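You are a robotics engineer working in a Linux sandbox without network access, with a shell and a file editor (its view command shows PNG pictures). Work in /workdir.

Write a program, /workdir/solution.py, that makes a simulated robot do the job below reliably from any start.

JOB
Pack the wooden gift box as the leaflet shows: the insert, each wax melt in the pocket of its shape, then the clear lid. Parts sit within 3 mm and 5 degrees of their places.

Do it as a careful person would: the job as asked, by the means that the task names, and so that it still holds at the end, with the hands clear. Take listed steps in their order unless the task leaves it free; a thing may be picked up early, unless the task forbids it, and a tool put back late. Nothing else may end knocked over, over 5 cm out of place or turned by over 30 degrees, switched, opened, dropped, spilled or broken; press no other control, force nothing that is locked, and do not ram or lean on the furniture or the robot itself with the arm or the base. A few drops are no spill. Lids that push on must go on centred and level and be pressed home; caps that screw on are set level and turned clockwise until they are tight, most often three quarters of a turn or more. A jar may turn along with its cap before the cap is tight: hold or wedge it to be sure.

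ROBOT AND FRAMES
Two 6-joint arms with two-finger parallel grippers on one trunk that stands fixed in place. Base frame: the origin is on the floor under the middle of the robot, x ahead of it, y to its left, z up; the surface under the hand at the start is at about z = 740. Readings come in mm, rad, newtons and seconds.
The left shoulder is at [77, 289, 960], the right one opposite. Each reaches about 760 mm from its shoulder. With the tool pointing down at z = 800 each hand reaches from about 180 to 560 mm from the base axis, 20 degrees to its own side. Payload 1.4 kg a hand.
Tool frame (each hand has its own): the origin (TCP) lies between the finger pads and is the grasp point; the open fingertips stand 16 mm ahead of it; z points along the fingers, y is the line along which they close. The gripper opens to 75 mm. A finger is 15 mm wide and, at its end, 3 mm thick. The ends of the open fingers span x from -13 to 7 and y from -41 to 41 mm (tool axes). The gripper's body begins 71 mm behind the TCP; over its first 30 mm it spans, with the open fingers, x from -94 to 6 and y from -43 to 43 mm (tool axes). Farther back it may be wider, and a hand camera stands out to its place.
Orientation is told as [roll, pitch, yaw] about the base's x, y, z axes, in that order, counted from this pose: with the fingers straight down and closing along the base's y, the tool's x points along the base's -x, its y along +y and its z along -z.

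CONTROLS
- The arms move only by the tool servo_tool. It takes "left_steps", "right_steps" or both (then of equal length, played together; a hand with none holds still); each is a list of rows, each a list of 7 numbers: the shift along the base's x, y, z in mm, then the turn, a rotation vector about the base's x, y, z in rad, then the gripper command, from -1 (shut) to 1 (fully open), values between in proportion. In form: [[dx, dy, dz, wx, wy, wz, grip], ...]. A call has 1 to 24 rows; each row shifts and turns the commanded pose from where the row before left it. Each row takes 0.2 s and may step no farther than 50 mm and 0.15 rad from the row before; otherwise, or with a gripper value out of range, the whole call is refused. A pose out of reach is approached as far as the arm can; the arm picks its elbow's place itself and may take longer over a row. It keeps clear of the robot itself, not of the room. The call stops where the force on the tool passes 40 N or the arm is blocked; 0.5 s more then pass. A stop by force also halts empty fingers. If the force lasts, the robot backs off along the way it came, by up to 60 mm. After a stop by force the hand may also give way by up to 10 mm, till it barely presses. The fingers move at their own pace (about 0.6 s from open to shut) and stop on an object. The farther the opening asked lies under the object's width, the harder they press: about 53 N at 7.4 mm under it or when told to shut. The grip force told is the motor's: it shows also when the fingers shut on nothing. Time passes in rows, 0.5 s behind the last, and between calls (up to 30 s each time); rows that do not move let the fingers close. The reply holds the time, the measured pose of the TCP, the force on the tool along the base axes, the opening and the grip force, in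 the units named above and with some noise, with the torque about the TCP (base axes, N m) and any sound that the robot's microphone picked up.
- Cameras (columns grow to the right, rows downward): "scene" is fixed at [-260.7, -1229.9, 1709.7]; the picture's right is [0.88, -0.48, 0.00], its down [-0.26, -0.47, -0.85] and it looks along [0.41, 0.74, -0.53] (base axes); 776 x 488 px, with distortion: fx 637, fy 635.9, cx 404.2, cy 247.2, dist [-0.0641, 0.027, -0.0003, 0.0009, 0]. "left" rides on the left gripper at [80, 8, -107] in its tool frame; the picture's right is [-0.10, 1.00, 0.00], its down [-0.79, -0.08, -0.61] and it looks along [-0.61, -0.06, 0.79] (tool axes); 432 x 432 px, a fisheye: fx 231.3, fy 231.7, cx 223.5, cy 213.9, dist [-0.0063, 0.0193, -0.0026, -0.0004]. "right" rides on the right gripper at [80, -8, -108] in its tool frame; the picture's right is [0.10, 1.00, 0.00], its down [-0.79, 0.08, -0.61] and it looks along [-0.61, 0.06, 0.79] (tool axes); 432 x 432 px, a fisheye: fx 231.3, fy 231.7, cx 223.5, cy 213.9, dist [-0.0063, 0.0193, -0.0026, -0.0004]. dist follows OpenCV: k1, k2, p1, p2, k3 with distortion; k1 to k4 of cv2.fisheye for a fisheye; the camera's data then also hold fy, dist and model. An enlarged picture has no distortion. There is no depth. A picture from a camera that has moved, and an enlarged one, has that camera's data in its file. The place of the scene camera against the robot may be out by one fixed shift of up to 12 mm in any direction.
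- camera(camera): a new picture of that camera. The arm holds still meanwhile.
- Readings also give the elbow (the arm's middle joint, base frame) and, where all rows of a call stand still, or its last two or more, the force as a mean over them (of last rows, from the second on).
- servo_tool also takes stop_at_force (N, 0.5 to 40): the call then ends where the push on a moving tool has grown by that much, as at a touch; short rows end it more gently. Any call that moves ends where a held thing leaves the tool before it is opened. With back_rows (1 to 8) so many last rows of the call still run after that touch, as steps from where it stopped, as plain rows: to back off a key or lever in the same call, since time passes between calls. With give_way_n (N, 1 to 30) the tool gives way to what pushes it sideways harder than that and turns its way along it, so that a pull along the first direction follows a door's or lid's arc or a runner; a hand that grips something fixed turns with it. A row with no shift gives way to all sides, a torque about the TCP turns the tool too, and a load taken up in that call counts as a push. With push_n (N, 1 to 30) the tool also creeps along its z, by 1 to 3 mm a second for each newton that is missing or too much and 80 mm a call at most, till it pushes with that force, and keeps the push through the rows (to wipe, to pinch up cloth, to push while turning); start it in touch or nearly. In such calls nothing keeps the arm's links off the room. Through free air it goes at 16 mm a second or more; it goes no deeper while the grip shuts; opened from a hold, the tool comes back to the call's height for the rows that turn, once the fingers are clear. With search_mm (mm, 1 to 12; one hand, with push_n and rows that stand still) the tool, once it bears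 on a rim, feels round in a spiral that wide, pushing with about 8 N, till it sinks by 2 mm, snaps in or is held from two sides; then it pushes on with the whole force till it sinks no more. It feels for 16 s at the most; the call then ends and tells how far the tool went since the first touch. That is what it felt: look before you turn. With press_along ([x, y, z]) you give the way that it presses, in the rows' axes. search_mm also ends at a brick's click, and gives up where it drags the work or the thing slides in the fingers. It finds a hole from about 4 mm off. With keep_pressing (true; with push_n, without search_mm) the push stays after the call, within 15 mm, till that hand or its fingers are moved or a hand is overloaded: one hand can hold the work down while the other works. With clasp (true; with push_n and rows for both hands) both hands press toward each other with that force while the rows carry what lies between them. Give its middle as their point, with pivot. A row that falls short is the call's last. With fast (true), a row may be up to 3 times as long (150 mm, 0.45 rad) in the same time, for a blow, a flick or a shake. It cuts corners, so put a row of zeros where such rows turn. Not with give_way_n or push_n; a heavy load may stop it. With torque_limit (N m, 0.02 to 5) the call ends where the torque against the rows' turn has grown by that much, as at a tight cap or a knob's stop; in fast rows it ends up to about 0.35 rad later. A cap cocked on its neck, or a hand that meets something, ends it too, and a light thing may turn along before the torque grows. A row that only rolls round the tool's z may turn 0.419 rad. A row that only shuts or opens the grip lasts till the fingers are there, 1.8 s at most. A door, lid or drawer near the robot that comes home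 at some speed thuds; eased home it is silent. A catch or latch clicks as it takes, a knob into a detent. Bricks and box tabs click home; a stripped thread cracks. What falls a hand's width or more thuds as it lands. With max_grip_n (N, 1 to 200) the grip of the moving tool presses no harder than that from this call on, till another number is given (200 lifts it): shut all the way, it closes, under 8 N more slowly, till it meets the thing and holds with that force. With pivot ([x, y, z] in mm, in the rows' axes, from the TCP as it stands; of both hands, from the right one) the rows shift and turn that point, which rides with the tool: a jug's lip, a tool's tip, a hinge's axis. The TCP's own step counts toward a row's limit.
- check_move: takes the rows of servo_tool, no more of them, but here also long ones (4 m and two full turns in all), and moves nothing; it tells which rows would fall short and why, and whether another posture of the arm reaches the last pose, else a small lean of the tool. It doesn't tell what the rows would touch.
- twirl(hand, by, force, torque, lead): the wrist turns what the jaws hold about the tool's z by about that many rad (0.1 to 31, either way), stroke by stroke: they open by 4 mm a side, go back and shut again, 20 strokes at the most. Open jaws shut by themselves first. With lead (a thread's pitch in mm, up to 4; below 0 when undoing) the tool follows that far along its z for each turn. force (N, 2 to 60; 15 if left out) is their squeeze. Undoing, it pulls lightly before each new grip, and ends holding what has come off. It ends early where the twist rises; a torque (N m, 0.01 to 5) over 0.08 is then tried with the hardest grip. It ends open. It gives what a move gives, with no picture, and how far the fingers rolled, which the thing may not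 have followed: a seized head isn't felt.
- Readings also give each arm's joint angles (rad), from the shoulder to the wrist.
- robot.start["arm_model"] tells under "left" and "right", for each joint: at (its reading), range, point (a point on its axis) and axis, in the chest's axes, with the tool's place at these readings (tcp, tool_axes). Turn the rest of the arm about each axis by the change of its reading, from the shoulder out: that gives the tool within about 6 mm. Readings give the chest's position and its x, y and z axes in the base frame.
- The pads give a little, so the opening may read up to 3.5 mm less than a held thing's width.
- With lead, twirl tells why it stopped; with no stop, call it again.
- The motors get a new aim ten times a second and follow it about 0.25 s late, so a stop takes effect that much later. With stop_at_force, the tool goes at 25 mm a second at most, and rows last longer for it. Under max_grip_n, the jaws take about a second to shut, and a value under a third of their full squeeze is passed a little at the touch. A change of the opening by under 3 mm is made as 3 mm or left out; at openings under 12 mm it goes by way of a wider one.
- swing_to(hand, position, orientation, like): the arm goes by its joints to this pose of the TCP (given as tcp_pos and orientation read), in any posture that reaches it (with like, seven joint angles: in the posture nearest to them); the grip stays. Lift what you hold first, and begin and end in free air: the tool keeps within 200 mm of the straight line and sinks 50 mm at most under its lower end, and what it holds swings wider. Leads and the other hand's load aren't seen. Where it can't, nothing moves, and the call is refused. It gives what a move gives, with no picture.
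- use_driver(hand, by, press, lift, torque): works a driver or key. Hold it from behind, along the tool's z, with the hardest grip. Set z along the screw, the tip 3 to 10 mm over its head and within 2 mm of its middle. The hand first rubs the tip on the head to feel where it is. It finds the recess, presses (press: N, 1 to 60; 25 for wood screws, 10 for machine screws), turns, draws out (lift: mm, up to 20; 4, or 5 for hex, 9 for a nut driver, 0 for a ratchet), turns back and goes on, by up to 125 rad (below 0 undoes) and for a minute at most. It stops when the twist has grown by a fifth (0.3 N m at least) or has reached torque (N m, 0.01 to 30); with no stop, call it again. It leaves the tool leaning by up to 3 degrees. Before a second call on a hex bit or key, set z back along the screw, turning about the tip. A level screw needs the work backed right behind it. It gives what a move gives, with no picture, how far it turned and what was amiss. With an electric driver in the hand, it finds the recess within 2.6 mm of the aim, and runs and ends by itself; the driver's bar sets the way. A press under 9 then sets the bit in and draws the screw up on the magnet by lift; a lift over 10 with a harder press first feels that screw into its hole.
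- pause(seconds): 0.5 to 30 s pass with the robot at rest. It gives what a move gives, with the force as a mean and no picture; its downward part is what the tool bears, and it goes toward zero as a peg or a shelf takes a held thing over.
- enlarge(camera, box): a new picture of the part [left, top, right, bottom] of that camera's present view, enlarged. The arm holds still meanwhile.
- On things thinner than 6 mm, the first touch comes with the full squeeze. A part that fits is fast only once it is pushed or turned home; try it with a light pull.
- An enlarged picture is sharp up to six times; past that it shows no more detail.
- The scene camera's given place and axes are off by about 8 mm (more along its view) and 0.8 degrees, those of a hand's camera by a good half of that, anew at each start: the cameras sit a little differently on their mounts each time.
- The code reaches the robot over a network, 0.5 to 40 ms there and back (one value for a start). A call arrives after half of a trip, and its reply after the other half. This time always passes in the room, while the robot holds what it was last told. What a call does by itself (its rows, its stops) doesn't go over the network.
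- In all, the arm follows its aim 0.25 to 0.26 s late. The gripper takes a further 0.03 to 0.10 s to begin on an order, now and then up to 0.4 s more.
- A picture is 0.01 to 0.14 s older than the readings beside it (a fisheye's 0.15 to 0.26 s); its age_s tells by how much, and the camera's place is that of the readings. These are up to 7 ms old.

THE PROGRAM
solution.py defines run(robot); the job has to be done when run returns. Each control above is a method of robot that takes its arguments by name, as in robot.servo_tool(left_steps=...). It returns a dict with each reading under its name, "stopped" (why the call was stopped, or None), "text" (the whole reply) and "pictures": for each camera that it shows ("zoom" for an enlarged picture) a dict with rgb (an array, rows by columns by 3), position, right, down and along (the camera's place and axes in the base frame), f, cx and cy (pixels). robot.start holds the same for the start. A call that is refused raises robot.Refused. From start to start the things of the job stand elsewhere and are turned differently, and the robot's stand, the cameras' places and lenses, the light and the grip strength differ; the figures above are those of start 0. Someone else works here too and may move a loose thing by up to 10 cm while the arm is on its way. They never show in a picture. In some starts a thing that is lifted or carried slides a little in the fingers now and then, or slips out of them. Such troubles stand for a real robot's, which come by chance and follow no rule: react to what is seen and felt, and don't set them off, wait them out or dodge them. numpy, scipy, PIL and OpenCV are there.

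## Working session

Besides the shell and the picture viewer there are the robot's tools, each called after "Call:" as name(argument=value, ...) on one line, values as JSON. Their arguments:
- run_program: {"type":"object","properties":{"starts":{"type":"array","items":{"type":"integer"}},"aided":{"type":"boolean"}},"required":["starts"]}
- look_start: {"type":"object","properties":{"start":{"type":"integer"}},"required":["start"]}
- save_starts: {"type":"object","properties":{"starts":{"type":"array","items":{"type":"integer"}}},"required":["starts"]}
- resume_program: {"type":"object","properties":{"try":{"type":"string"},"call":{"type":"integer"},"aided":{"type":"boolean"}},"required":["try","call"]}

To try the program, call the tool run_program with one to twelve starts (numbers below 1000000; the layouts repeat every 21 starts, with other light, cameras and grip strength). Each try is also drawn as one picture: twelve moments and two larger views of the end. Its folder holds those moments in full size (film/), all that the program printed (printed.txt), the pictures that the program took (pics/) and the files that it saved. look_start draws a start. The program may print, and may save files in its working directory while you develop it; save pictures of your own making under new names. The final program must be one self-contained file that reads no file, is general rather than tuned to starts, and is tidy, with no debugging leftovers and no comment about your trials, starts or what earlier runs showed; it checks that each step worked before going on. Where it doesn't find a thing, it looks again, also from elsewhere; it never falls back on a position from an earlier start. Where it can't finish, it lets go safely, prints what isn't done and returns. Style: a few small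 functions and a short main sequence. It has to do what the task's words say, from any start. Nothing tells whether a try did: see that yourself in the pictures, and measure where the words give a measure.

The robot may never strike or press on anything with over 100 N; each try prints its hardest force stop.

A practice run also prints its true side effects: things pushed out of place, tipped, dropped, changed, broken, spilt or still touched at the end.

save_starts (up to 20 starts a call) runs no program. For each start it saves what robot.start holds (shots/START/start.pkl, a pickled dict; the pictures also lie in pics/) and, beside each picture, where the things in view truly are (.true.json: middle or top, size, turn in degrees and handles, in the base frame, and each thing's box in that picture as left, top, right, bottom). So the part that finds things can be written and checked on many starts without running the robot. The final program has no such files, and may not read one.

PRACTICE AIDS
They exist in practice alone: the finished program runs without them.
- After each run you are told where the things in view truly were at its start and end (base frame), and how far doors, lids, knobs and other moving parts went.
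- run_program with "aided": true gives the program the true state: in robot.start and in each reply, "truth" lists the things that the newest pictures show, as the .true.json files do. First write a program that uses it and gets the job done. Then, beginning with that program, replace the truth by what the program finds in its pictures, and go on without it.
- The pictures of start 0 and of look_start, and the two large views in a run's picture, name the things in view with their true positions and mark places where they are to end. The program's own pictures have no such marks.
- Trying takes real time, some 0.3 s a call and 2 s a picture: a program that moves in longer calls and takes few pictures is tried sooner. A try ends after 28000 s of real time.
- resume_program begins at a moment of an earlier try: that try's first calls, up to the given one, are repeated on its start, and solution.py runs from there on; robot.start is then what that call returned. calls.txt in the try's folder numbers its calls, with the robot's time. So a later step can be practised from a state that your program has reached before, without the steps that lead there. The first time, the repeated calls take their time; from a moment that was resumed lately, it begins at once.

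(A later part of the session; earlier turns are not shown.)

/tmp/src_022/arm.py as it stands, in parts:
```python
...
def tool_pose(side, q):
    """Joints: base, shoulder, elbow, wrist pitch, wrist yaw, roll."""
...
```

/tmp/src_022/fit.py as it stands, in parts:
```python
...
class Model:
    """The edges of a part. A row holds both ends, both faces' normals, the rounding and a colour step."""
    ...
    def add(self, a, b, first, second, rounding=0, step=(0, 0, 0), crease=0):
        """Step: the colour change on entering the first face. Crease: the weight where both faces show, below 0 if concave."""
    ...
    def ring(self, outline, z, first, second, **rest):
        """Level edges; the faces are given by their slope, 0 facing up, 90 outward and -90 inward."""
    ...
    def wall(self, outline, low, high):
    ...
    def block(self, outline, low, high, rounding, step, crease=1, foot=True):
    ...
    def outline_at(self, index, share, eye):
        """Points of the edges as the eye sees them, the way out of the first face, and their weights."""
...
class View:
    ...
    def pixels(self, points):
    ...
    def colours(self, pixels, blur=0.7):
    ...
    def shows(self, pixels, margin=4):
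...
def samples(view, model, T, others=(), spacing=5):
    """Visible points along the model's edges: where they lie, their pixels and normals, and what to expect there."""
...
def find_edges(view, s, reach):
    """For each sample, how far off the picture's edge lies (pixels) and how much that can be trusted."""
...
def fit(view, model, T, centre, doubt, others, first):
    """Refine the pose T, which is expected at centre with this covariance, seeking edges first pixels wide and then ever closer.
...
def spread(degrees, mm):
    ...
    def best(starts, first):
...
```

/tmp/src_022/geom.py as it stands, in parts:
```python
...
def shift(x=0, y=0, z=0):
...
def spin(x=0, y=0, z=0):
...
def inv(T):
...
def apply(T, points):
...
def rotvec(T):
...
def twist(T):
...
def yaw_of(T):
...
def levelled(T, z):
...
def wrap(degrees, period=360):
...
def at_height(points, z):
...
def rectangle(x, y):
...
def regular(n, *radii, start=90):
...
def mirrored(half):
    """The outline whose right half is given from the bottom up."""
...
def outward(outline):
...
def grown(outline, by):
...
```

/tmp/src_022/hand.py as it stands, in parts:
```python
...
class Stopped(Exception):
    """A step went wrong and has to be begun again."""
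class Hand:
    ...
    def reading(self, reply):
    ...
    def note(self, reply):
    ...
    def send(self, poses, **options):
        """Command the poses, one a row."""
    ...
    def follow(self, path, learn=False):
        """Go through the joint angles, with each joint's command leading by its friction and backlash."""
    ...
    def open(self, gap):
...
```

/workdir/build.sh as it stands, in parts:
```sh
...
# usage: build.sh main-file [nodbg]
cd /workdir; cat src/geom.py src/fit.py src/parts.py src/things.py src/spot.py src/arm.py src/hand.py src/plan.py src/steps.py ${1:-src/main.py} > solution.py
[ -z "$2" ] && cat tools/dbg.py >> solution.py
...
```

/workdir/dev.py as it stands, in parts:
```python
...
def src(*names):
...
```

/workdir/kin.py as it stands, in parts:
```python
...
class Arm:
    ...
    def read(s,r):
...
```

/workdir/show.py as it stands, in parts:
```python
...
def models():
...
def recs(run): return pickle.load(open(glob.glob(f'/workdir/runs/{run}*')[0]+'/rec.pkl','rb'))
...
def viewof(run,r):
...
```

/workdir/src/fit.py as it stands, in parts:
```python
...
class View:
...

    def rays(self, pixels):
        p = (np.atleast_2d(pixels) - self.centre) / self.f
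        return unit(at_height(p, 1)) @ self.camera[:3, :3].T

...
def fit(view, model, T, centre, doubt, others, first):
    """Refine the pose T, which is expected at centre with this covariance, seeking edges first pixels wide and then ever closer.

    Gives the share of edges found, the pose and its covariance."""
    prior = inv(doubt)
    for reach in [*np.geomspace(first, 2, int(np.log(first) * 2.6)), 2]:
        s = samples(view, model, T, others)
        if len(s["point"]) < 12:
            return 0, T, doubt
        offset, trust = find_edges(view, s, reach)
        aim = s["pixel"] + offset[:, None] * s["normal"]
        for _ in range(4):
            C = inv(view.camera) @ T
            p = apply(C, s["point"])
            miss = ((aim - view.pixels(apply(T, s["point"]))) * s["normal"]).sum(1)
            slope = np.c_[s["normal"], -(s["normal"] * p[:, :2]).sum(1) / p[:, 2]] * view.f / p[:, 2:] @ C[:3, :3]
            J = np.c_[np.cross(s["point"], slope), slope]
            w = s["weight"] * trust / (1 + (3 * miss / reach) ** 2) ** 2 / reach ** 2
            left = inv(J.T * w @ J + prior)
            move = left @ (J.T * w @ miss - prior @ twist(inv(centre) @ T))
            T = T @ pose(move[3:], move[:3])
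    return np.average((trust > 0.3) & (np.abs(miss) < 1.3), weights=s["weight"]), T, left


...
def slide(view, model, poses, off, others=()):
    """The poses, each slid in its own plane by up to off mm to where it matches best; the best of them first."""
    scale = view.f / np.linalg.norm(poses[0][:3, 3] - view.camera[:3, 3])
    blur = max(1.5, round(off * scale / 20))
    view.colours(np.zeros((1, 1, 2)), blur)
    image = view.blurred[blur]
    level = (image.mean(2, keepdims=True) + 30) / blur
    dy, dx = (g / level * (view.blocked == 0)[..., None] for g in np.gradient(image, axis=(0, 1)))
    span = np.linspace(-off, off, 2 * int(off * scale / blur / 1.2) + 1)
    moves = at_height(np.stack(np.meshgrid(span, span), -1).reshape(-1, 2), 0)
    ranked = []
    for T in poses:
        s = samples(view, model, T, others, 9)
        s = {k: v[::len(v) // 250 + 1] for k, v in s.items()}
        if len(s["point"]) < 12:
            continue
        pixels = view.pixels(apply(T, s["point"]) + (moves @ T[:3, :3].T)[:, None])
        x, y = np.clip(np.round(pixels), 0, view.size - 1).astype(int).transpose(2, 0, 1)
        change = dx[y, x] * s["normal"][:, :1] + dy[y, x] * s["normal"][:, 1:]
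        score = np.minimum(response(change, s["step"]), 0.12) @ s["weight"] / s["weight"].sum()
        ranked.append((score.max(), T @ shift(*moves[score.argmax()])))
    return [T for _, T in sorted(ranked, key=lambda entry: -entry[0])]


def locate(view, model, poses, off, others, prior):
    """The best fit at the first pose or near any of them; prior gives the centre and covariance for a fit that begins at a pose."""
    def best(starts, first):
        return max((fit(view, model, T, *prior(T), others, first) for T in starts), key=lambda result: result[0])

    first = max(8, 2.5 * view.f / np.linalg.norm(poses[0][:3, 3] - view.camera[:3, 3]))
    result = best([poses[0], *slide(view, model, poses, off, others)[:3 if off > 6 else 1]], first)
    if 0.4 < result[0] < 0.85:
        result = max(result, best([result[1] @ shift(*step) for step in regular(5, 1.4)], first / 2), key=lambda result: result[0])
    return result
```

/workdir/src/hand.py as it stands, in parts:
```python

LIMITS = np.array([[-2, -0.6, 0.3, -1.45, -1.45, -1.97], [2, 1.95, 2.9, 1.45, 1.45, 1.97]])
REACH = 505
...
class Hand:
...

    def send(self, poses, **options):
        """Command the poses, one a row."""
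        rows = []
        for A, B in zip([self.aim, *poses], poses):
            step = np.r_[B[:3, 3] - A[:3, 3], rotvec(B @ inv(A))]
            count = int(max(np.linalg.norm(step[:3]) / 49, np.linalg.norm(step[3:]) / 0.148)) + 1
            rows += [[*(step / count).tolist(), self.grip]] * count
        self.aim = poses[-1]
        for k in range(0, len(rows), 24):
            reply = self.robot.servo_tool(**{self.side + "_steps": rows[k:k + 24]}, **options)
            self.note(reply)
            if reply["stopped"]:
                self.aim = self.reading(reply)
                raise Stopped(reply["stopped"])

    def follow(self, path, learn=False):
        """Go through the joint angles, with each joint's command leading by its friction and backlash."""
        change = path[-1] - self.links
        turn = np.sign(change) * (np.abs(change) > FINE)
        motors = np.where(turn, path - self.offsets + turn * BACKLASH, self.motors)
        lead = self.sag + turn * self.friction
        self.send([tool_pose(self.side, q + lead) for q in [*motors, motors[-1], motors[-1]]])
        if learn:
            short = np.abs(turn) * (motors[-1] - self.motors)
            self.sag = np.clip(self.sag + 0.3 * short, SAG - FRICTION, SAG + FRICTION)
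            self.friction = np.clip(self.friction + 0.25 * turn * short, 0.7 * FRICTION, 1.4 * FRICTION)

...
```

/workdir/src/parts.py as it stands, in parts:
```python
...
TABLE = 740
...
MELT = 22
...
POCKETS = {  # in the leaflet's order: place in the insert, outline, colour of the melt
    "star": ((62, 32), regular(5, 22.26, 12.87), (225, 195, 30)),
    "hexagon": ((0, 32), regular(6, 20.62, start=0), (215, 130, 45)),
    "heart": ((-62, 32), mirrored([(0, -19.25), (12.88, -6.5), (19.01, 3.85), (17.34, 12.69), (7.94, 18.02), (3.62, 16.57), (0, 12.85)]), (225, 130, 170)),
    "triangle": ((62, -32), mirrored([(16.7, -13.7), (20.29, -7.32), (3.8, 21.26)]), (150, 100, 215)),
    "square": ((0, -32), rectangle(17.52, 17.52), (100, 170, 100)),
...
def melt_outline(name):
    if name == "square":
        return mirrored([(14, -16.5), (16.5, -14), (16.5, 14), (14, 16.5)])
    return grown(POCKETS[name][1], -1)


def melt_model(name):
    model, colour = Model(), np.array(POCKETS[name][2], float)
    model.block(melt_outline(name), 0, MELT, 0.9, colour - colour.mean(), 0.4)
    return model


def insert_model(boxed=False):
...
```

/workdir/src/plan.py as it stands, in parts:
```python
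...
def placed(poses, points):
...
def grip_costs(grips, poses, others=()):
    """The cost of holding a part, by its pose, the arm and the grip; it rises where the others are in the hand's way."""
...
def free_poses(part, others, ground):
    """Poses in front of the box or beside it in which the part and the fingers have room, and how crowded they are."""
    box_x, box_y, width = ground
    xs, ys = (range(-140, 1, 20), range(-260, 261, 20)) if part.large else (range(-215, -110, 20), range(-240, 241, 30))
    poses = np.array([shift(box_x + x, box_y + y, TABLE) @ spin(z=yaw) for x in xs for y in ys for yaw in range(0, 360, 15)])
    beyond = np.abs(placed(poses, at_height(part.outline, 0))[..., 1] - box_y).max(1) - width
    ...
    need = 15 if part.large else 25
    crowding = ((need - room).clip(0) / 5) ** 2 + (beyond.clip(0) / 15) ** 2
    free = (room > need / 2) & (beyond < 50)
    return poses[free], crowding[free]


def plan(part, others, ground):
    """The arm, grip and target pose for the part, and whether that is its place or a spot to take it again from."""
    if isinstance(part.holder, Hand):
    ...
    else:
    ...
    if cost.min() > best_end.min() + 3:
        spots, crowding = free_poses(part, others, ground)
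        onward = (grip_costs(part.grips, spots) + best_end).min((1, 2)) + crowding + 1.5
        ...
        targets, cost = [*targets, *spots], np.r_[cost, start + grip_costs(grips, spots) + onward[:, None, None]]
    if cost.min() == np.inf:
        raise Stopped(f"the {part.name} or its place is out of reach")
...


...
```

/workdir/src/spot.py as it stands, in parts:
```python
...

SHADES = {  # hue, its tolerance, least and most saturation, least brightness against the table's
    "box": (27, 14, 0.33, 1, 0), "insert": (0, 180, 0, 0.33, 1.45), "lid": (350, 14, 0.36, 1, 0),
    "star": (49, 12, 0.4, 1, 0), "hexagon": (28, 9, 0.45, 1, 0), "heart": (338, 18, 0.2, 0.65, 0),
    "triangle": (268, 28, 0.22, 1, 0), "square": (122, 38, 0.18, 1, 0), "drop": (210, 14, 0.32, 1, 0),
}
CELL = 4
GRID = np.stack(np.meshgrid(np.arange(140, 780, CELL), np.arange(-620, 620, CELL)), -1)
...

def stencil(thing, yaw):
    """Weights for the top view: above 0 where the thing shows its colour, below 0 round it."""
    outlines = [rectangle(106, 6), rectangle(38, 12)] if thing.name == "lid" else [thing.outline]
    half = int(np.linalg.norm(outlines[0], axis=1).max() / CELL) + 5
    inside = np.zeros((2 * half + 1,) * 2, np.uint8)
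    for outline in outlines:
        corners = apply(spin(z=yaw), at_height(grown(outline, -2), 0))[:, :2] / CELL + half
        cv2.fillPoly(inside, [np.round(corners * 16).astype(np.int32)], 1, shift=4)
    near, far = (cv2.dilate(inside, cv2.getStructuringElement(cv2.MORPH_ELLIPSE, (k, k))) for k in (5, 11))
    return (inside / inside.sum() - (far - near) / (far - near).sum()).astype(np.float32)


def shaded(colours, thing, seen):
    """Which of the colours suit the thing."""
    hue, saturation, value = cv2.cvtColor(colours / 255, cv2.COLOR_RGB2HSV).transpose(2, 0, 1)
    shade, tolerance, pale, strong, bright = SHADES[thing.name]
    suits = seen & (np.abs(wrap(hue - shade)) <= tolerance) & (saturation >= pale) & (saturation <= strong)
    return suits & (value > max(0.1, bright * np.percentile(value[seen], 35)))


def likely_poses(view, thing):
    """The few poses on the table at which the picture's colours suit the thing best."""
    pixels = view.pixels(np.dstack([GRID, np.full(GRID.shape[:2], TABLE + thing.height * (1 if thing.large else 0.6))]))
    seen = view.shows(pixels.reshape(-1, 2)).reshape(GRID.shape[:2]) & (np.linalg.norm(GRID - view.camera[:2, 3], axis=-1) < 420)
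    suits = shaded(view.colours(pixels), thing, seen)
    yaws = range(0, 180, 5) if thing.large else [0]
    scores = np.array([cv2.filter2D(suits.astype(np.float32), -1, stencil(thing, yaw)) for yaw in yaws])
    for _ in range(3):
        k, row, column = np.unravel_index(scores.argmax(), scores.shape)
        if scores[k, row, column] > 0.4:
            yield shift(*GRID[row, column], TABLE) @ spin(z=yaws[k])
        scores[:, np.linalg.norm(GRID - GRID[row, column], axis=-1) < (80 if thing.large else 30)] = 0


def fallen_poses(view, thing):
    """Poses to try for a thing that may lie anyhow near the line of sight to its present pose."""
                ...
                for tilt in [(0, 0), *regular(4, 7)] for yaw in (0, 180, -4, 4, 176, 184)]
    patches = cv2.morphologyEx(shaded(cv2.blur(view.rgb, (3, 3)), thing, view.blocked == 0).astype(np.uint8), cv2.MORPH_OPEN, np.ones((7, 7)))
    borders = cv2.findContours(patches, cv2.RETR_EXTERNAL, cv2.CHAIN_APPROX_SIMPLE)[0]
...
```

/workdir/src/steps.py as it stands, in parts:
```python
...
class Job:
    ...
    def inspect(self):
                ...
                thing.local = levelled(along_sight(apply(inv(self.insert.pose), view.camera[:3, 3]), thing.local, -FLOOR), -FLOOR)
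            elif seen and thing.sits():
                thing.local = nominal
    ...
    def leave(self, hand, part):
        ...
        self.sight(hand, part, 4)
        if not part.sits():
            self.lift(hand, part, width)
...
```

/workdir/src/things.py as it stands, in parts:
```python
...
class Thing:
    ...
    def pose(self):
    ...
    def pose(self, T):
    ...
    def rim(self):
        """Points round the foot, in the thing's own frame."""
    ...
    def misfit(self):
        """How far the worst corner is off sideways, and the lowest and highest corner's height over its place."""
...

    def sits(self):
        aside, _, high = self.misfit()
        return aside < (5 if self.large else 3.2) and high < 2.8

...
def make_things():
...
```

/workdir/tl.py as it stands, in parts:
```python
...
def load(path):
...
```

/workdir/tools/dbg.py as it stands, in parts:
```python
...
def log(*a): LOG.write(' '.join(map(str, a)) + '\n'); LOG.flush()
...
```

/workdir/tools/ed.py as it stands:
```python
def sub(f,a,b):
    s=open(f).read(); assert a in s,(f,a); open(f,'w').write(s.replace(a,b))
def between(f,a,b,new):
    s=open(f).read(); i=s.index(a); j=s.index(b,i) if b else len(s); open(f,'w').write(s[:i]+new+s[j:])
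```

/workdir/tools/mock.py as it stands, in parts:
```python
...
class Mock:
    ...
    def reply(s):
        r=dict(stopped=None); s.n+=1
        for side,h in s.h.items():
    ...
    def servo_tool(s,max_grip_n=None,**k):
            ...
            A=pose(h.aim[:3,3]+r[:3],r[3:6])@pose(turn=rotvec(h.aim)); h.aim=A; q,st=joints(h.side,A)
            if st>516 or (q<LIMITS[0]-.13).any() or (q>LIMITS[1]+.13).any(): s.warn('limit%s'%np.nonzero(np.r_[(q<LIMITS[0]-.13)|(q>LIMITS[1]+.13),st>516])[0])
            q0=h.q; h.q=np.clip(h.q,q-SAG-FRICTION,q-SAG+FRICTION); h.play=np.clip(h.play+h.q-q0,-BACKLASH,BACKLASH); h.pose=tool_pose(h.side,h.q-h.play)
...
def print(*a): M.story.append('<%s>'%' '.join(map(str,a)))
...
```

View /workdir/v/f.png

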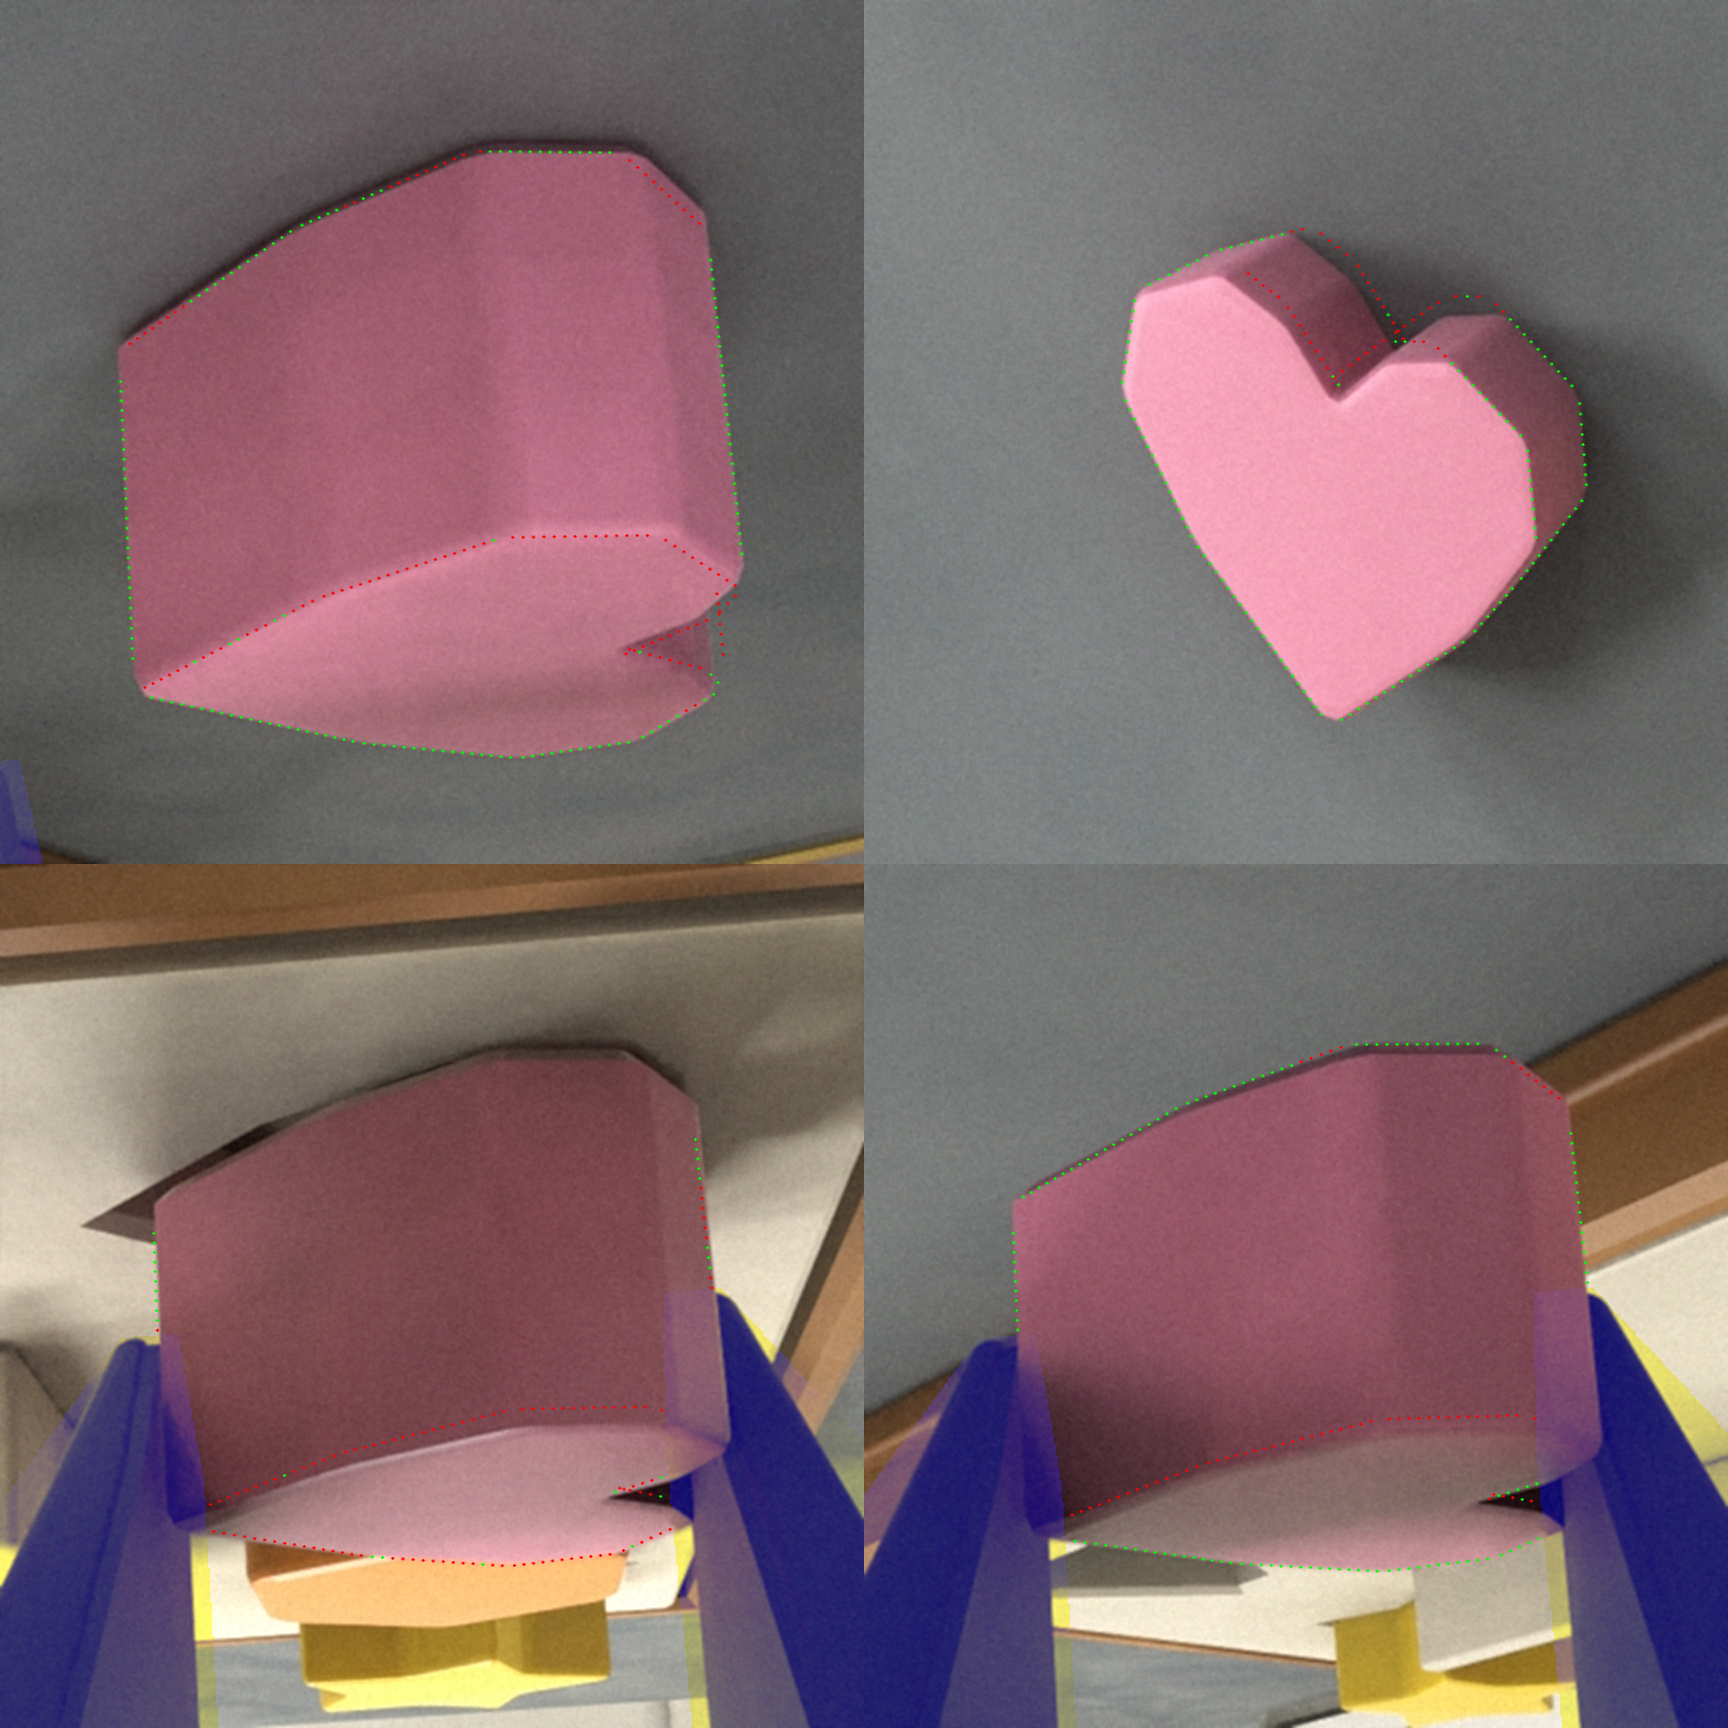

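```bash
cd /workdir && cat > tools/shape.py <<'EOF'
"""shape.py NAME : refine a melt's outline from recorded pictures"""
import sys; sys.path.insert(0,'/workdir')
from show import *
name=sys.argv[1]; rng=np.random.default_rng(0)
V=[]
for d in sorted(glob.glob('/workdir/runs/02[25]_*')):
    run=d.split('/')[-1]; R=[r for r in recs(run) if r['name']==name and r.get('ok') and r['pic']['f']>750 and r['pose'][2,3]<742 or r['name']==name and r.get('ok') and r['pic']['f']>750 and r['held'] and r['pose'][2,3]>760]
    for i in rng.permutation(len(R))[:8]:
        r=R[i]; V.append([viewof(run,r),r['pose'],r['pose'],r['held']])
o=melt_outline(name); sym=name in('heart','drop','triangle')
if sym: half=o[o[:,0]>-1e-6]; free=[(i,k) for i in range(len(half)) for k in (0,1) if abs(half[i,k])>1e-6 or k]; x0=[half[i,k] for i,k in free]
elif name=='star': x0=list(np.linalg.norm(o[:2],axis=1))
elif name=='hexagon': x0=[np.linalg.norm(o[0])]
else: x0=[14,16.5]
def outline(x):
    if sym:
        h=np.zeros_like(half)
        for (i,k),v in zip(free,x): h[i,k]=v
        return mirrored([tuple(p) for p in h])
    if name=='star': return regular(5,*x[:2])
    if name=='hexagon': return regular(6,x[0],start=0)
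    return mirrored([(x[0],-x[1]),(x[1],-x[0]),(x[1],x[0]),(x[0],x[1])])
def build(x):
    m=Model(); c=np.array(POCKETS[name][2],float); m.block(outline(x),0,MELT,x[-1],c-c.mean(),.4); return m
x=np.array(x0+[.9]); xs=x.copy()
for it,reach in enumerate([12,12,8,8,6,6,4,4,3,3]):
    m=build(x); ms=[build(x+d) for d in np.eye(len(x))*.01]; H=np.eye(len(x))*2.; g=2.*(xs-x); F=[]
    for v in V:
        view,T,T0,held=v; D=spread([3,3,10],[8,8,8]); 
        f,T,_=fit(view,m,T,T0,D,(),max(reach,4)); F.append(f); v[1]=T
        s=samples(view,m,T); off,trust=find_edges(view,s,reach); eye=apply(inv(T),view.camera[:3,3])
        def px(m,T): return (view.pixels(apply(T,m.outline_at(s['index'],s['share'],eye)[0]))*s['normal']).sum(1)
        p=px(m,T); A=np.array([(px(k,T)-p)/.01 for k in ms]).T; B=np.array([(px(m,T@pose(d[3:],d[:3]))-p)/1e-4 for d in np.eye(6)*1e-4]).T
        w=s['weight']*trust/(1+(2*off/reach)**2)**2/9
        BB=inv(B.T*w@B+inv(D)); AB=A.T*w@B
        H+=A.T*w@A-AB@BB@AB.T; g+=A.T*w@off-AB@BB@(B.T*w@off-inv(D)@twist(inv(T0)@T))
    x=x+np.linalg.solve(H,g)
    if it in(0,9): print(name,len(V),'found',np.percentile(F,[10,50,90]))
print(' was',xs,'\n now',x,'\n size',np.ptp(outline(x),axis=0))
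if sym: print(' pocket-1',half.round(2).tolist(),'\n melt',outline(x)[:len(half)].round(2).tolist())
EOF
(for n in heart star square; do python3 tools/shape.py $n; done > /tmp/a.txt 2>&1 & for n in drop triangle hexagon; do python3 tools/shape.py $n; done > /tmp/b.txt 2>&1; wait); cat /tmp/a.txt /tmp/b.txt
```

```text
heart 52 found [0.58 0.66 0.73]
heart 52 found [0.86 0.9  0.95]
 was [-17.84  12.09  -5.88  17.96   4.04  16.44  12.05   7.84  16.93   4.17  15.7   11.42   0.9 ] 
 now [-17.76  12.35  -5.45  18.44   4.86  16.83  12.77   9.74  16.9    4.24  14.9   10.35   0.94] 
 size [36.88 34.66]
 pocket-1 [[0.0, -17.84], [12.09, -5.88], [17.96, 4.04], [16.44, 12.05], [7.84, 16.93], [4.17, 15.7], [0.0, 11.42]] 
 melt [[0.0, -17.76], [12.35, -5.45], [18.44, 4.86], [16.83, 12.77], [9.74, 16.9], [4.24, 14.9], [0.0, 10.35]]
star 44 found [0.62 0.75 0.93]
star 44 found [0.77 0.85 0.94]
 was [20.4 11.8  0.9] 
 now [21.26 12.28  0.91] 
 size [40.44 38.46]
square 37 found [0.85 0.91 0.97]
square 37 found [0.89 0.92 0.98]
 was [14.  16.5  0.9] 
 now [14.18 16.68  1.13] 
 size [33.35 33.35]
drop 44 found [0.75 0.83 0.96]
drop 44 found [0.83 0.88 0.96]
 was [  4.26 -17.81  11.33 -13.    14.45  -5.05  12.54   3.29  21.9    0.9 ] 
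 now [  4.38 -17.89  11.41 -13.14  14.61  -5.08  12.59   3.48  22.01   1.17] 
 size [29.23 39.9 ]
 pocket-1 [[4.26, -17.81], [11.33, -13.0], [14.45, -5.05], [12.54, 3.29], [0.0, 21.9]] 
 melt [[4.38, -17.89], [11.41, -13.14], [14.61, -5.08], [12.59, 3.48], [0.0, 22.01]]
triangle 45 found [0.77 0.88 0.98]
triangle 45 found [0.84 0.9  0.99]
 was [ 16.12 -12.7   19.14  -7.33   3.22  20.26   0.9 ] 
 now [ 16.09 -12.92  19.26  -7.43   3.12  20.49   1.06] 
 size [38.52 33.42]
 pocket-1 [[16.12, -12.7], [19.14, -7.33], [3.22, 20.26]] 
 melt [[16.09, -12.92], [19.26, -7.43], [3.12, 20.49]]
hexagon 44 found [0.82 0.87 0.93]
hexagon 44 found [0.84 0.87 0.96]
 was [19.47  0.9 ] 
 now [19.68  0.93] 
 size [39.35 34.08]
```

```bash
cd /workdir && python3 -c "
import json
d=json.load(open('shots/9/pics/000_scene.true.json'))
print([(t['name'].split()[1],t['size']) for t in d['things'] if 'wax' in t['name']])"
cat > tools/pocket.py <<'EOF'
import sys; sys.path.insert(0,'/workdir')
from show import *
rng=np.random.default_rng(0); V=[]; M=models()
for d in sorted(glob.glob('/workdir/runs/02[25]_*')):
    run=d.split('/')[-1]; R=[r for r in recs(run) if r['name']=='insert' and r.get('ok') and r['pic']['f']>280 and len(r['riders'])<=2 and max(r['found'])>.78]
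    for i in rng.permutation(len(R))[:7]:
        r=R[i]; V.append([viewof(run,r),r['pose'],r['pose'],[(M[o],T) for o,T in r['others']],len(r['riders'])>0])
o=POCKETS['heart'][1]; half=o[o[:,0]>-1e-6]; free=[(i,k) for i in range(len(half)) for k in (0,1) if abs(half[i,k])>1e-6 or k]
def build(x,boxed):
    h=np.zeros_like(half)
    for (i,k),v in zip(free,x): h[i,k]=v
    POCKETS['heart']=((-62,32),mirrored([tuple(p) for p in h]),0); POCKETS['star']=((62,32),regular(5,*x[-2:]),0)
    return insert_model(boxed)
x=np.array([half[i,k] for i,k in free]+[22.26,12.87]); xs=x.copy()
for it,reach in enumerate([5,5,4,3,3,2]):
    MM={b:[build(x+d,b) for d in np.r_[[x*0],np.eye(len(x))*.01]] for b in (0,1)}; H=np.eye(len(x))*2.; g=2.*(xs-x); F=[]
    for v in V:
        view,T,T0,oth,b=v; D=spread([1,1,3],[3,3,3]); m,ms=MM[b][0],MM[b][1:]
        f,T,_=fit(view,m,T,T0,D,oth,3); F.append(f); v[1]=T
        s=samples(view,m,T,oth,3); off,trust=find_edges(view,s,reach); eye=apply(inv(T),view.camera[:3,3])
        def px(m,T): return (view.pixels(apply(T,m.outline_at(s['index'],s['share'],eye)[0]))*s['normal']).sum(1)
        p=px(m,T); A=np.array([(px(k,T)-p)/.01 for k in ms]).T; B=np.array([(px(m,T@pose(d[3:],d[:3]))-p)/1e-4 for d in np.eye(6)*1e-4]).T
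        w=s['weight']*trust/(1+(2*off/reach)**2)**2/2
        BB=inv(B.T*w@B+inv(D)); AB=A.T*w@B
        H+=A.T*w@A-AB@BB@AB.T; g+=A.T*w@off-AB@BB@(B.T*w@off-inv(D)@twist(inv(T0)@T))
    x=x+np.linalg.solve(H,g); print(len(V),np.mean(F).round(3),x)
print(xs)
EOF
python3 tools/pocket.py; grep -h -B12 "shut gap" runs/02[25]*/log.txt | grep -E "^PICK|shut gap| (square|hexagon) ok" | grep -A1 -E "square|hexagon" | grep "shut gap" | awk '{print $3}' | sort -n | tr '\n' ' '
```

```text
[('heart', [36.0, 34.0, 22.0]), ('hexagon', [39.0, 34.0, 22.0]), ('star', [39.0, 37.0, 22.0]), ('drop', [29.0, 40.0, 22.0]), ('square', [33.0, 33.0, 22.0]), ('triangle', [38.0, 33.0, 22.0])]
60 0.877 [-19.31  12.7   -6.67  18.99   3.98  17.34  12.73   9.04  17.13   3.75  16.    12.62  22.19  12.96]
60 0.886 [-19.32  12.66  -6.72  18.99   4.    17.35  12.64   9.58  16.99   3.68  15.46  12.4   22.16  12.98]
60 0.889 [-19.32  12.66  -6.73  19.02   4.01  17.38  12.62   9.64  17.04   3.72  15.32  12.22  22.16  12.98]
60 0.889 [-19.31  12.72  -6.68  19.03   3.99  17.39  12.65   9.64  17.08   3.82  15.3   12.06  22.15  12.98]
60 0.889 [-19.31  12.75  -6.66  19.03   3.99  17.39  12.66   9.65  17.09   3.91  15.31  11.91  22.14  12.98]
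60 0.89 [-19.31  12.76  -6.64  19.03   3.97  17.39  12.68   9.64  17.11   3.99  15.31  11.81  22.13  12.97]
[-19.25  12.88  -6.5   19.01   3.85  17.34  12.69   7.94  18.02   3.62  16.57  12.85  22.26  12.87]
32.2 32.2 32.2 32.3 32.3 32.5 33.0 33.0 33.0 33.0 33.1 33.2 33.2 
```

```bash
cd /workdir && PYTHONPATH=tools python3 - <<'EOF'
from ed import *
sub('src/parts.py','mirrored([(0, -19.25), (12.88, -6.5), (19.01, 3.85), (17.34, 12.69), (7.94, 18.02), (3.62, 16.57), (0, 12.85)])','mirrored([(0, -19.3), (12.8, -6.6), (19.05, 4), (17.4, 12.7), (9.65, 17.1), (4, 15.3), (0, 11.6)])')
sub('src/parts.py','regular(5, 22.26, 12.87)','regular(5, 22.2, 12.95)')
EOF
cat > tools/shape2.py <<'EOF'
"""compare ways of modelling the melts' edges"""
import sys; sys.path.insert(0,'/workdir')
from show import *
def variant(name,kind,c,g):
    o=grown(melt_outline(name),g); m=Model(); col=np.array(POCKETS[name][2],float); step=col-col.mean()
    if kind=='old': m.block(o,0,MELT,c,step,.4); return m
    n=at_height(outward(o),0); convex=np.cross(np.roll(n,1,0),n)[:,2]>0
    if kind=='sharp':
        m.ring(grown(o,-c),MELT-c,0,90,rounding=c,step=step,crease=.4); m.ring(grown(o,-c),c,90,180,rounding=c,step=step)
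    else:
        m.ring(grown(o,-c),MELT,0,45,step=step); m.ring(o,MELT-c,45,90,step=step,crease=.4)
        m.ring(o,c,90,135,step=step); m.ring(grown(o,-c),0,135,180,step=step)
    m.add(at_height(o,2)[convex],at_height(o,MELT-2)[convex],n[convex],np.roll(n,1,0)[convex],0,step)
    m.wall(grown(o,-.6),c,MELT-c); m.tops.append((grown(o,-c),MELT-c)); return m
for name in sys.argv[1:]:
    rng=np.random.default_rng(0); V=[]
    for d in sorted(glob.glob('/workdir/runs/02[25]_*')):
        run=d.split('/')[-1]; R=[r for r in recs(run) if r['name']==name and r.get('ok') and r['pic']['f']>750 and (r['pose'][2,3]<742 or r['held'] and r['pose'][2,3]>760)]
        for i in rng.permutation(len(R))[:5]: V.append([viewof(run,R[i]),R[i]['pose']])
    for kind,c,g in [('old',.9,0),('sharp',.6,0),('sharp',.9,0),('sharp',1.2,0),('sharp',.9,-.1),('chamfer',.5,0),('chamfer',.8,0)]:
        m=variant(name,kind,c,g); F=[];Z=[]
        for v,T in V:
            f,U,_=fit(v,m,T,T,spread([3,3,10],[8,8,8]),(),12); F.append(f); Z.append(np.linalg.norm(apply(U,[0,0,11])-v.camera[:3,3])-np.linalg.norm(apply(T,[0,0,11])-v.camera[:3,3]))
        print(name,kind,c,g,np.percentile(F,[10,50]),'depth %.2f'%np.median(Z),flush=True)
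EOF
(python3 tools/shape2.py heart star square > /tmp/a.txt 2>&1 & python3 tools/shape2.py drop triangle hexagon > /tmp/b.txt 2>&1; wait); cat /tmp/a.txt /tmp/b.txt
```

```text
heart old 0.9 0 [0.72 0.81] depth 0.24
heart sharp 0.6 0 [0.71 0.77] depth 1.09
heart sharp 0.9 0 [0.73 0.81] depth 0.38
heart sharp 1.2 0 [0.73 0.82] depth -0.51
heart sharp 0.9 -0.1 [0.73 0.8 ] depth -0.64
heart chamfer 0.5 0 [0.73 0.81] depth 0.81
heart chamfer 0.8 0 [0.74 0.82] depth -0.34
star old 0.9 0 [0.62 0.78] depth 0.18
star sharp 0.6 0 [0.73 0.78] depth 2.62
star sharp 0.9 0 [0.7  0.75] depth 1.44
star sharp 1.2 0 [0.65 0.74] depth 0.24
star sharp 0.9 -0.1 [0.7  0.74] depth 0.34
star chamfer 0.5 0 [0.75 0.81] depth 2.45
star chamfer 0.8 0 [0.7  0.78] depth 0.96
square old 0.9 0 [0.85 0.92] depth -0.02
square sharp 0.6 0 [0.82 0.91] depth 0.39
square sharp 0.9 0 [0.86 0.91] depth 0.14
square sharp 1.2 0 [0.88 0.92] depth -0.44
square sharp 0.9 -0.1 [0.86 0.91] depth -0.76
square chamfer 0.5 0 [0.83 0.92] depth 0.38
square chamfer 0.8 0 [0.85 0.93] depth -0.12
drop old 0.9 0 [0.75 0.84] depth -0.01
drop sharp 0.6 0 [0.73 0.81] depth 0.93
drop sharp 0.9 0 [0.77 0.83] depth -0.01
drop sharp 1.2 0 [0.79 0.88] depth -0.98
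drop sharp 0.9 -0.1 [0.74 0.83] depth -0.80
drop chamfer 0.5 0 [0.77 0.86] depth 0.67
drop chamfer 0.8 0 [0.84 0.89] depth -0.61
triangle old 0.9 0 [0.77 0.85] depth -0.01
triangle sharp 0.6 0 [0.75 0.84] depth 0.71
triangle sharp 0.9 0 [0.77 0.85] depth 0.23
triangle sharp 1.2 0 [0.72 0.86] depth -0.49
triangle sharp 0.9 -0.1 [0.77 0.85] depth -0.58
triangle chamfer 0.5 0 [0.77 0.86] depth 0.72
triangle chamfer 0.8 0 [0.77 0.87] depth 0.07
hexagon old 0.9 0 [0.83 0.87] depth -0.04
hexagon sharp 0.6 0 [0.78 0.85] depth 0.52
hexagon sharp 0.9 0 [0.83 0.87] depth 0.34
hexagon sharp 1.2 0 [0.78 0.86] depth -0.23
hexagon sharp 0.9 -0.1 [0.82 0.86] depth -0.49
hexagon chamfer 0.5 0 [0.82 0.86] depth 0.46
hexagon chamfer 0.8 0 [0.79 0.84] depth -0.42
```

```bash
cd /workdir && PYTHONPATH=tools python3 - <<'EOF'
from ed import *
sub('src/parts.py','''        return mirrored([(14, -16.5), (16.5, -14), (16.5, 14), (14, 16.5)])
    return grown(POCKETS[name][1], -1)''','''        return mirrored([(14, -16.5), (16.5, -14), (16.5, 14), (14, 16.5)])
    return regular(5, 21, 12.15) if name == "star" else grown(POCKETS[name][1], -1)''')
sub('src/parts.py','0, MELT, 0.9, colour','0, MELT, 1.1, colour')
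sub('src/fit.py','''    prior = inv(doubt)
    for reach in [*np.geomspace(first, 2, int(np.log(first) * 2.6)), 2]:''','''    prior, last = inv(doubt), max(2, view.scale(T) / 3)
    for reach in [*np.geomspace(first, last, int(np.log(first / last) * 2.6) + 2), last]:''')
sub('src/fit.py','(np.abs(miss) < 1.3)','(np.abs(miss) < 0.65 * last)')
sub('src/fit.py','''    def rays(self''','''    def scale(self, T):
        """Pixels to a mm at this pose."""
        return self.f / np.linalg.norm(T[:3, 3] - self.camera[:3, 3])

    def rays(self''')
sub('src/fit.py','scale = view.f / np.linalg.norm(poses[0][:3, 3] - view.camera[:3, 3])','scale = view.scale(poses[0])')
sub('src/fit.py','2.5 * view.f / np.linalg.norm(poses[0][:3, 3] - view.camera[:3, 3])','2.5 * view.scale(poses[0])')

between('src/spot.py','SHADES = {','CELL = 4','''SHADES = {  # hue, its tolerance, least and most saturation
    "box": (27, 14, 0.33, 1), "lid": (350, 14, 0.36, 1), "star": (49, 12, 0.4, 1), "hexagon": (28, 9, 0.45, 1),
    "heart": (338, 18, 0.2, 0.65), "triangle": (268, 28, 0.22, 1), "square": (122, 38, 0.18, 1), "drop": (210, 14, 0.32, 1),
}
''')
between('src/spot.py','def stencil','    for _ in range(3):','''def stencil(thing, yaw):
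    """Weights for the top view: above 0 where the thing shows its colour, below 0 round it and in its pockets."""
    def drawn(outlines):
        image = np.zeros((2 * half + 1,) * 2, np.uint8)
        for outline in outlines:
            corners = apply(spin(z=yaw), at_height(grown(outline, -2), 0))[:, :2] / CELL + half
            cv2.fillPoly(image, [np.round(corners * 16).astype(np.int32)], 1, shift=4)
        return image

    half = int(np.linalg.norm(thing.outline, axis=1).max() / CELL) + 5
    inside = drawn([rectangle(106, 6), rectangle(38, 12)] if thing.name == "lid" else [thing.outline])
    near, far = (cv2.dilate(inside, cv2.getStructuringElement(cv2.MORPH_ELLIPSE, (k, k))) for k in (5, 11))
    holes = drawn([regular(8, 14) + place for place, _, _ in POCKETS.values() if thing.name == "insert"])
    bright, dark = inside - holes, far - near + 4 * holes
    return (bright / bright.sum() - dark / dark.sum()).astype(np.float32)


def likeness(colours, thing, seen):
    """How well each colour suits the thing. The insert is told by being lighter than what is round it."""
    if thing.name == "insert":
        light = np.log(colours.min(2) + 10)
        return np.where(seen, light, np.median(light[seen])) * 1.4
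    hue, saturation, value = cv2.cvtColor(colours / 255, cv2.COLOR_RGB2HSV).transpose(2, 0, 1)
    shade, tolerance, pale, strong = SHADES[thing.name]
    return seen & (np.abs(wrap(hue - shade)) <= tolerance) & (saturation >= pale) & (saturation <= strong) & (value > 0.1)


def likely_poses(view, thing):
    """The few poses on the table at which the picture's colours suit the thing best."""
    pixels = view.pixels(np.dstack([GRID, np.full(GRID.shape[:2], TABLE + thing.solids[0][1] * (1 if thing.large else 0.6))]))
    seen = view.shows(pixels.reshape(-1, 2)).reshape(GRID.shape[:2]) & (np.linalg.norm(GRID - view.camera[:2, 3], axis=-1) < 420)
    top_view = likeness(view.colours(pixels), thing, seen).astype(np.float32)
    yaws = range(0, 180, 5) if thing.large else [0]
    scores = np.array([cv2.filter2D(top_view, -1, stencil(thing, yaw)) for yaw in yaws])
''')
sub('src/spot.py','thing.solids[0][1]','thing.height')
sub('src/spot.py','shaded(cv2.blur','likeness(cv2.blur')

# arm
sub('src/hand.py','''LIMITS = np.array([[-2, -0.6, 0.3, -1.45, -1.45, -1.97], [2, 1.95, 2.9, 1.45, 1.45, 1.97]])''','''STOPS = np.array([[-2.1, -0.7, 0.36, -1.52, -1.52, -2.04], [2.1, 2.04, 3, 1.52, 1.52, 2.04]])
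LIMITS = STOPS + [[0.07], [-0.07]]''')
between('src/hand.py','    def send(','    def follow(','''    def send(self, poses, **options):
        """Command the poses, one a row."""
        for k in range(0, len(poses), 18):
            rows = []
            for goal in poses[k:k + 18]:
                step, self.aim = np.r_[goal[:3, 3] - self.aim[:3, 3], rotvec(goal @ inv(self.aim))], goal
                count = int(max(np.linalg.norm(step[:3]) / 49, np.linalg.norm(step[3:]) / 0.148)) + 1
                rows += [[*(step / count).tolist(), self.grip]] * count
            for j in range(0, len(rows), 24):
                reply = self.robot.servo_tool(**{self.side + "_steps": rows[j:j + 24]}, **options)
                self.note(reply)
                if reply["stopped"]:
                    self.aim = self.reading(reply)
                    raise Stopped(reply["stopped"])
                if "out of reach" in reply["text"]:
                    self.stay(reply)
                    break

    def stay(self, reply):
        """After a row that fell short the commanded pose isn't known: set it to where the tool is."""
        self.aim = self.reading(reply)
        position, orientation, like = (list(reply[f"{self.side}_{key}"]) for key in ("tcp_pos", "orientation", "joint angles"))
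        self.note(self.robot.swing_to(hand=self.side, position=position, orientation=orientation, like=like))

''')
sub('src/hand.py','tool_pose(self.side, q + lead) for q','tool_pose(self.side, np.clip(q + lead, *STOPS)) for q')

# plan
sub('src/plan.py','''    crowding = ((need - room).clip(0) / 5) ** 2 + (beyond.clip(0) / 15) ** 2
    free = (room > need / 2) & (beyond < 50)
    return poses[free], crowding[free]
''','''    moved = np.linalg.norm(placed(poses, part.rim()) - apply(levelled(part.pose, TABLE), part.rim()), axis=-1)
    cost = 1.5 + ((need - room).clip(0) / 5) ** 2 + (beyond.clip(0) / 15) ** 2 + moved.mean(1) / 400 + 5 * (moved.max(1) < 15)
    free = (room > need / 2) & (beyond < 50)
    return poses[free], cost[free]
''')
sub('src/plan.py','in which the part and the fingers have room, and how crowded they are.','in which the part and the fingers have room, and the cost of going by way of them.')
between('src/plan.py','        spots, crowding = free_poses','    if cost.min() == np.inf','''        spots, detours = free_poses(part, others, ground)

        def by_way_of(some, obstacles):
            onward = (grip_costs(part.grips, spots[some], obstacles) + best_end).min((1, 2)) + detours[some]
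            return start + grip_costs(grips, spots[some], obstacles) + onward[:, None, None]

        least = by_way_of(slice(None), ()).min((1, 2)) if len(spots) else np.zeros(0)
        for k in range(0, min(len(spots), 600), 30):
            some = np.argsort(least)[k:k + 30]
            if least[some[0]] < cost.min():
                targets, cost = [*targets, *spots[some]], np.r_[cost, by_way_of(some, others)]
''')
sub('src/things.py','''    def sits(self):
        aside, _, high = self.misfit()
        return aside < (5 if self.large else 3.2) and high < 2.8''','''    def sits(self, degrees):
        aside, _, high = self.misfit()
        return aside < (5 if self.large else 3.2) and high < 2.8 and abs(yaw_of(inv(self.goal()) @ self.pose)) < degrees''')
sub('src/steps.py','seen and thing.sits()','seen and thing.sits(4.5)')
sub('src/steps.py','not part.sits()','not part.sits(3.5)')
sub('tools/mock.py',"r=dict(stopped=None)","r=dict(stopped=None,text='')")
sub('tools/mock.py',"(q<LIMITS[0]-.13).any() or (q>LIMITS[1]+.13).any()","(q<LIMITS[0]-.1).any() or (q>LIMITS[1]+.1).any()")
EOF
cat > tools/spottest.py <<'EOF'
import sys; sys.path.insert(0,'/workdir')
from show import *
exec(src('spot'))
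b,ins,m,l=make_things(); out=[]
for d in sorted(glob.glob('/workdir/runs/02[25]_*')):
    run=d.split('/')[-1]; L=open(d+'/log.txt').read(); R=recs(run); line=''
    for r in R:
        if r['name']=='zoom' and r['pic']['f']==230 and r['hand'][2,3]>850:
            t=[t for t in r['truth'] if 'insert' in t['name']]; v=viewof(run,r)
            c=list(likely_poses(v,ins)); vis=0
            if t: T=shift(*t[0]['centre'][:2],746)@spin(z=t[0]['yaw']); vis=(v.shows(v.pixels(apply(T,ins.rim())))&(np.linalg.norm(apply(T,ins.rim())[:,:2]-v.camera[:2,3],axis=1)<420)).mean()
            hit=[k for k,U in enumerate(c) if t and np.linalg.norm(U[:2,3]-T[:2,3])<35 and abs(wrap(yaw_of(U)-yaw_of(T),180))<9]
            line+=' %.1f:%s/%d'%(vis,hit[0]+1 if hit else '-',len(c))
    print(run,line)
EOF
python3 tools/spottest.py; python3 tools/mock.py 0 5 18 7 | cut -c1-200
```

```text
022_start1  0.1:-/0 0.0:-/0 0.9:1/1 1.0:1/3 0.3:1/1 1.0:1/1 1.0:1/1
022_start5  0.5:1/1 0.2:-/0 1.0:1/2 1.0:1/1 0.7:1/1
022_start7  0.2:-/0 0.0:-/0 0.9:1/1 0.3:1/1 0.4:1/1 0.0:-/0 0.0:-/0 0.4:-/1 1.0:1/2 1.0:1/1 1.0:1/1 0.7:-/0 0.7:-/0
022_start9  0.3:-/0 0.6:1/1 0.6:1/1 0.9:1/2 0.0:-/0 0.0:-/0 0.0:-/1
025_start18  0.8:1/1 0.2:-/0 0.9:1/1 0.4:1/1 1.0:1/3 1.0:1/1 0.9:-/1
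025_start2  0.8:1/2 0.4:1/2 0.9:1/2 1.0:1/1 1.0:1/1 0.7:-/0
025_start5  0.5:1/1 0.2:-/0 1.0:1/2 1.0:1/1 0.7:1/1
025_start6  0.4:-/0 0.1:-/0 0.9:1/1
025_start9  0.3:-/0 0.6:1/1 0.6:-/1 0.9:1/1 0.0:-/0 0.0:-/0 0.0:-/0 0.6:1/2 0.0:-/0 0.5:1/1 0.3:-/0 1.0:1/2 0.0:-/0 0.0:-/0 0.0:-/0 0.6:1/1 0.0:-/0 0.3:-/0 1.0:1/3 1.0:1/1 1.0:1/1 0.9:-/0
5 212 SS insR12 v insL45 shove-40 staR45 hexL45 heaL42 triR33 squL36 droL27 shove-100 lidL33 shove139 {hit lid}
18 183 S insR24 v insL21 staL39 hexL33 heaL0 v heaL33 triL27 squL24 droL18 shove-60 lidL27 shove60
7 208 SSS insR21 v insR39 staL0 v staR39 hexR42 heaL42 triR27 squR36 droR39 shove-90 lidL36 shove90
```

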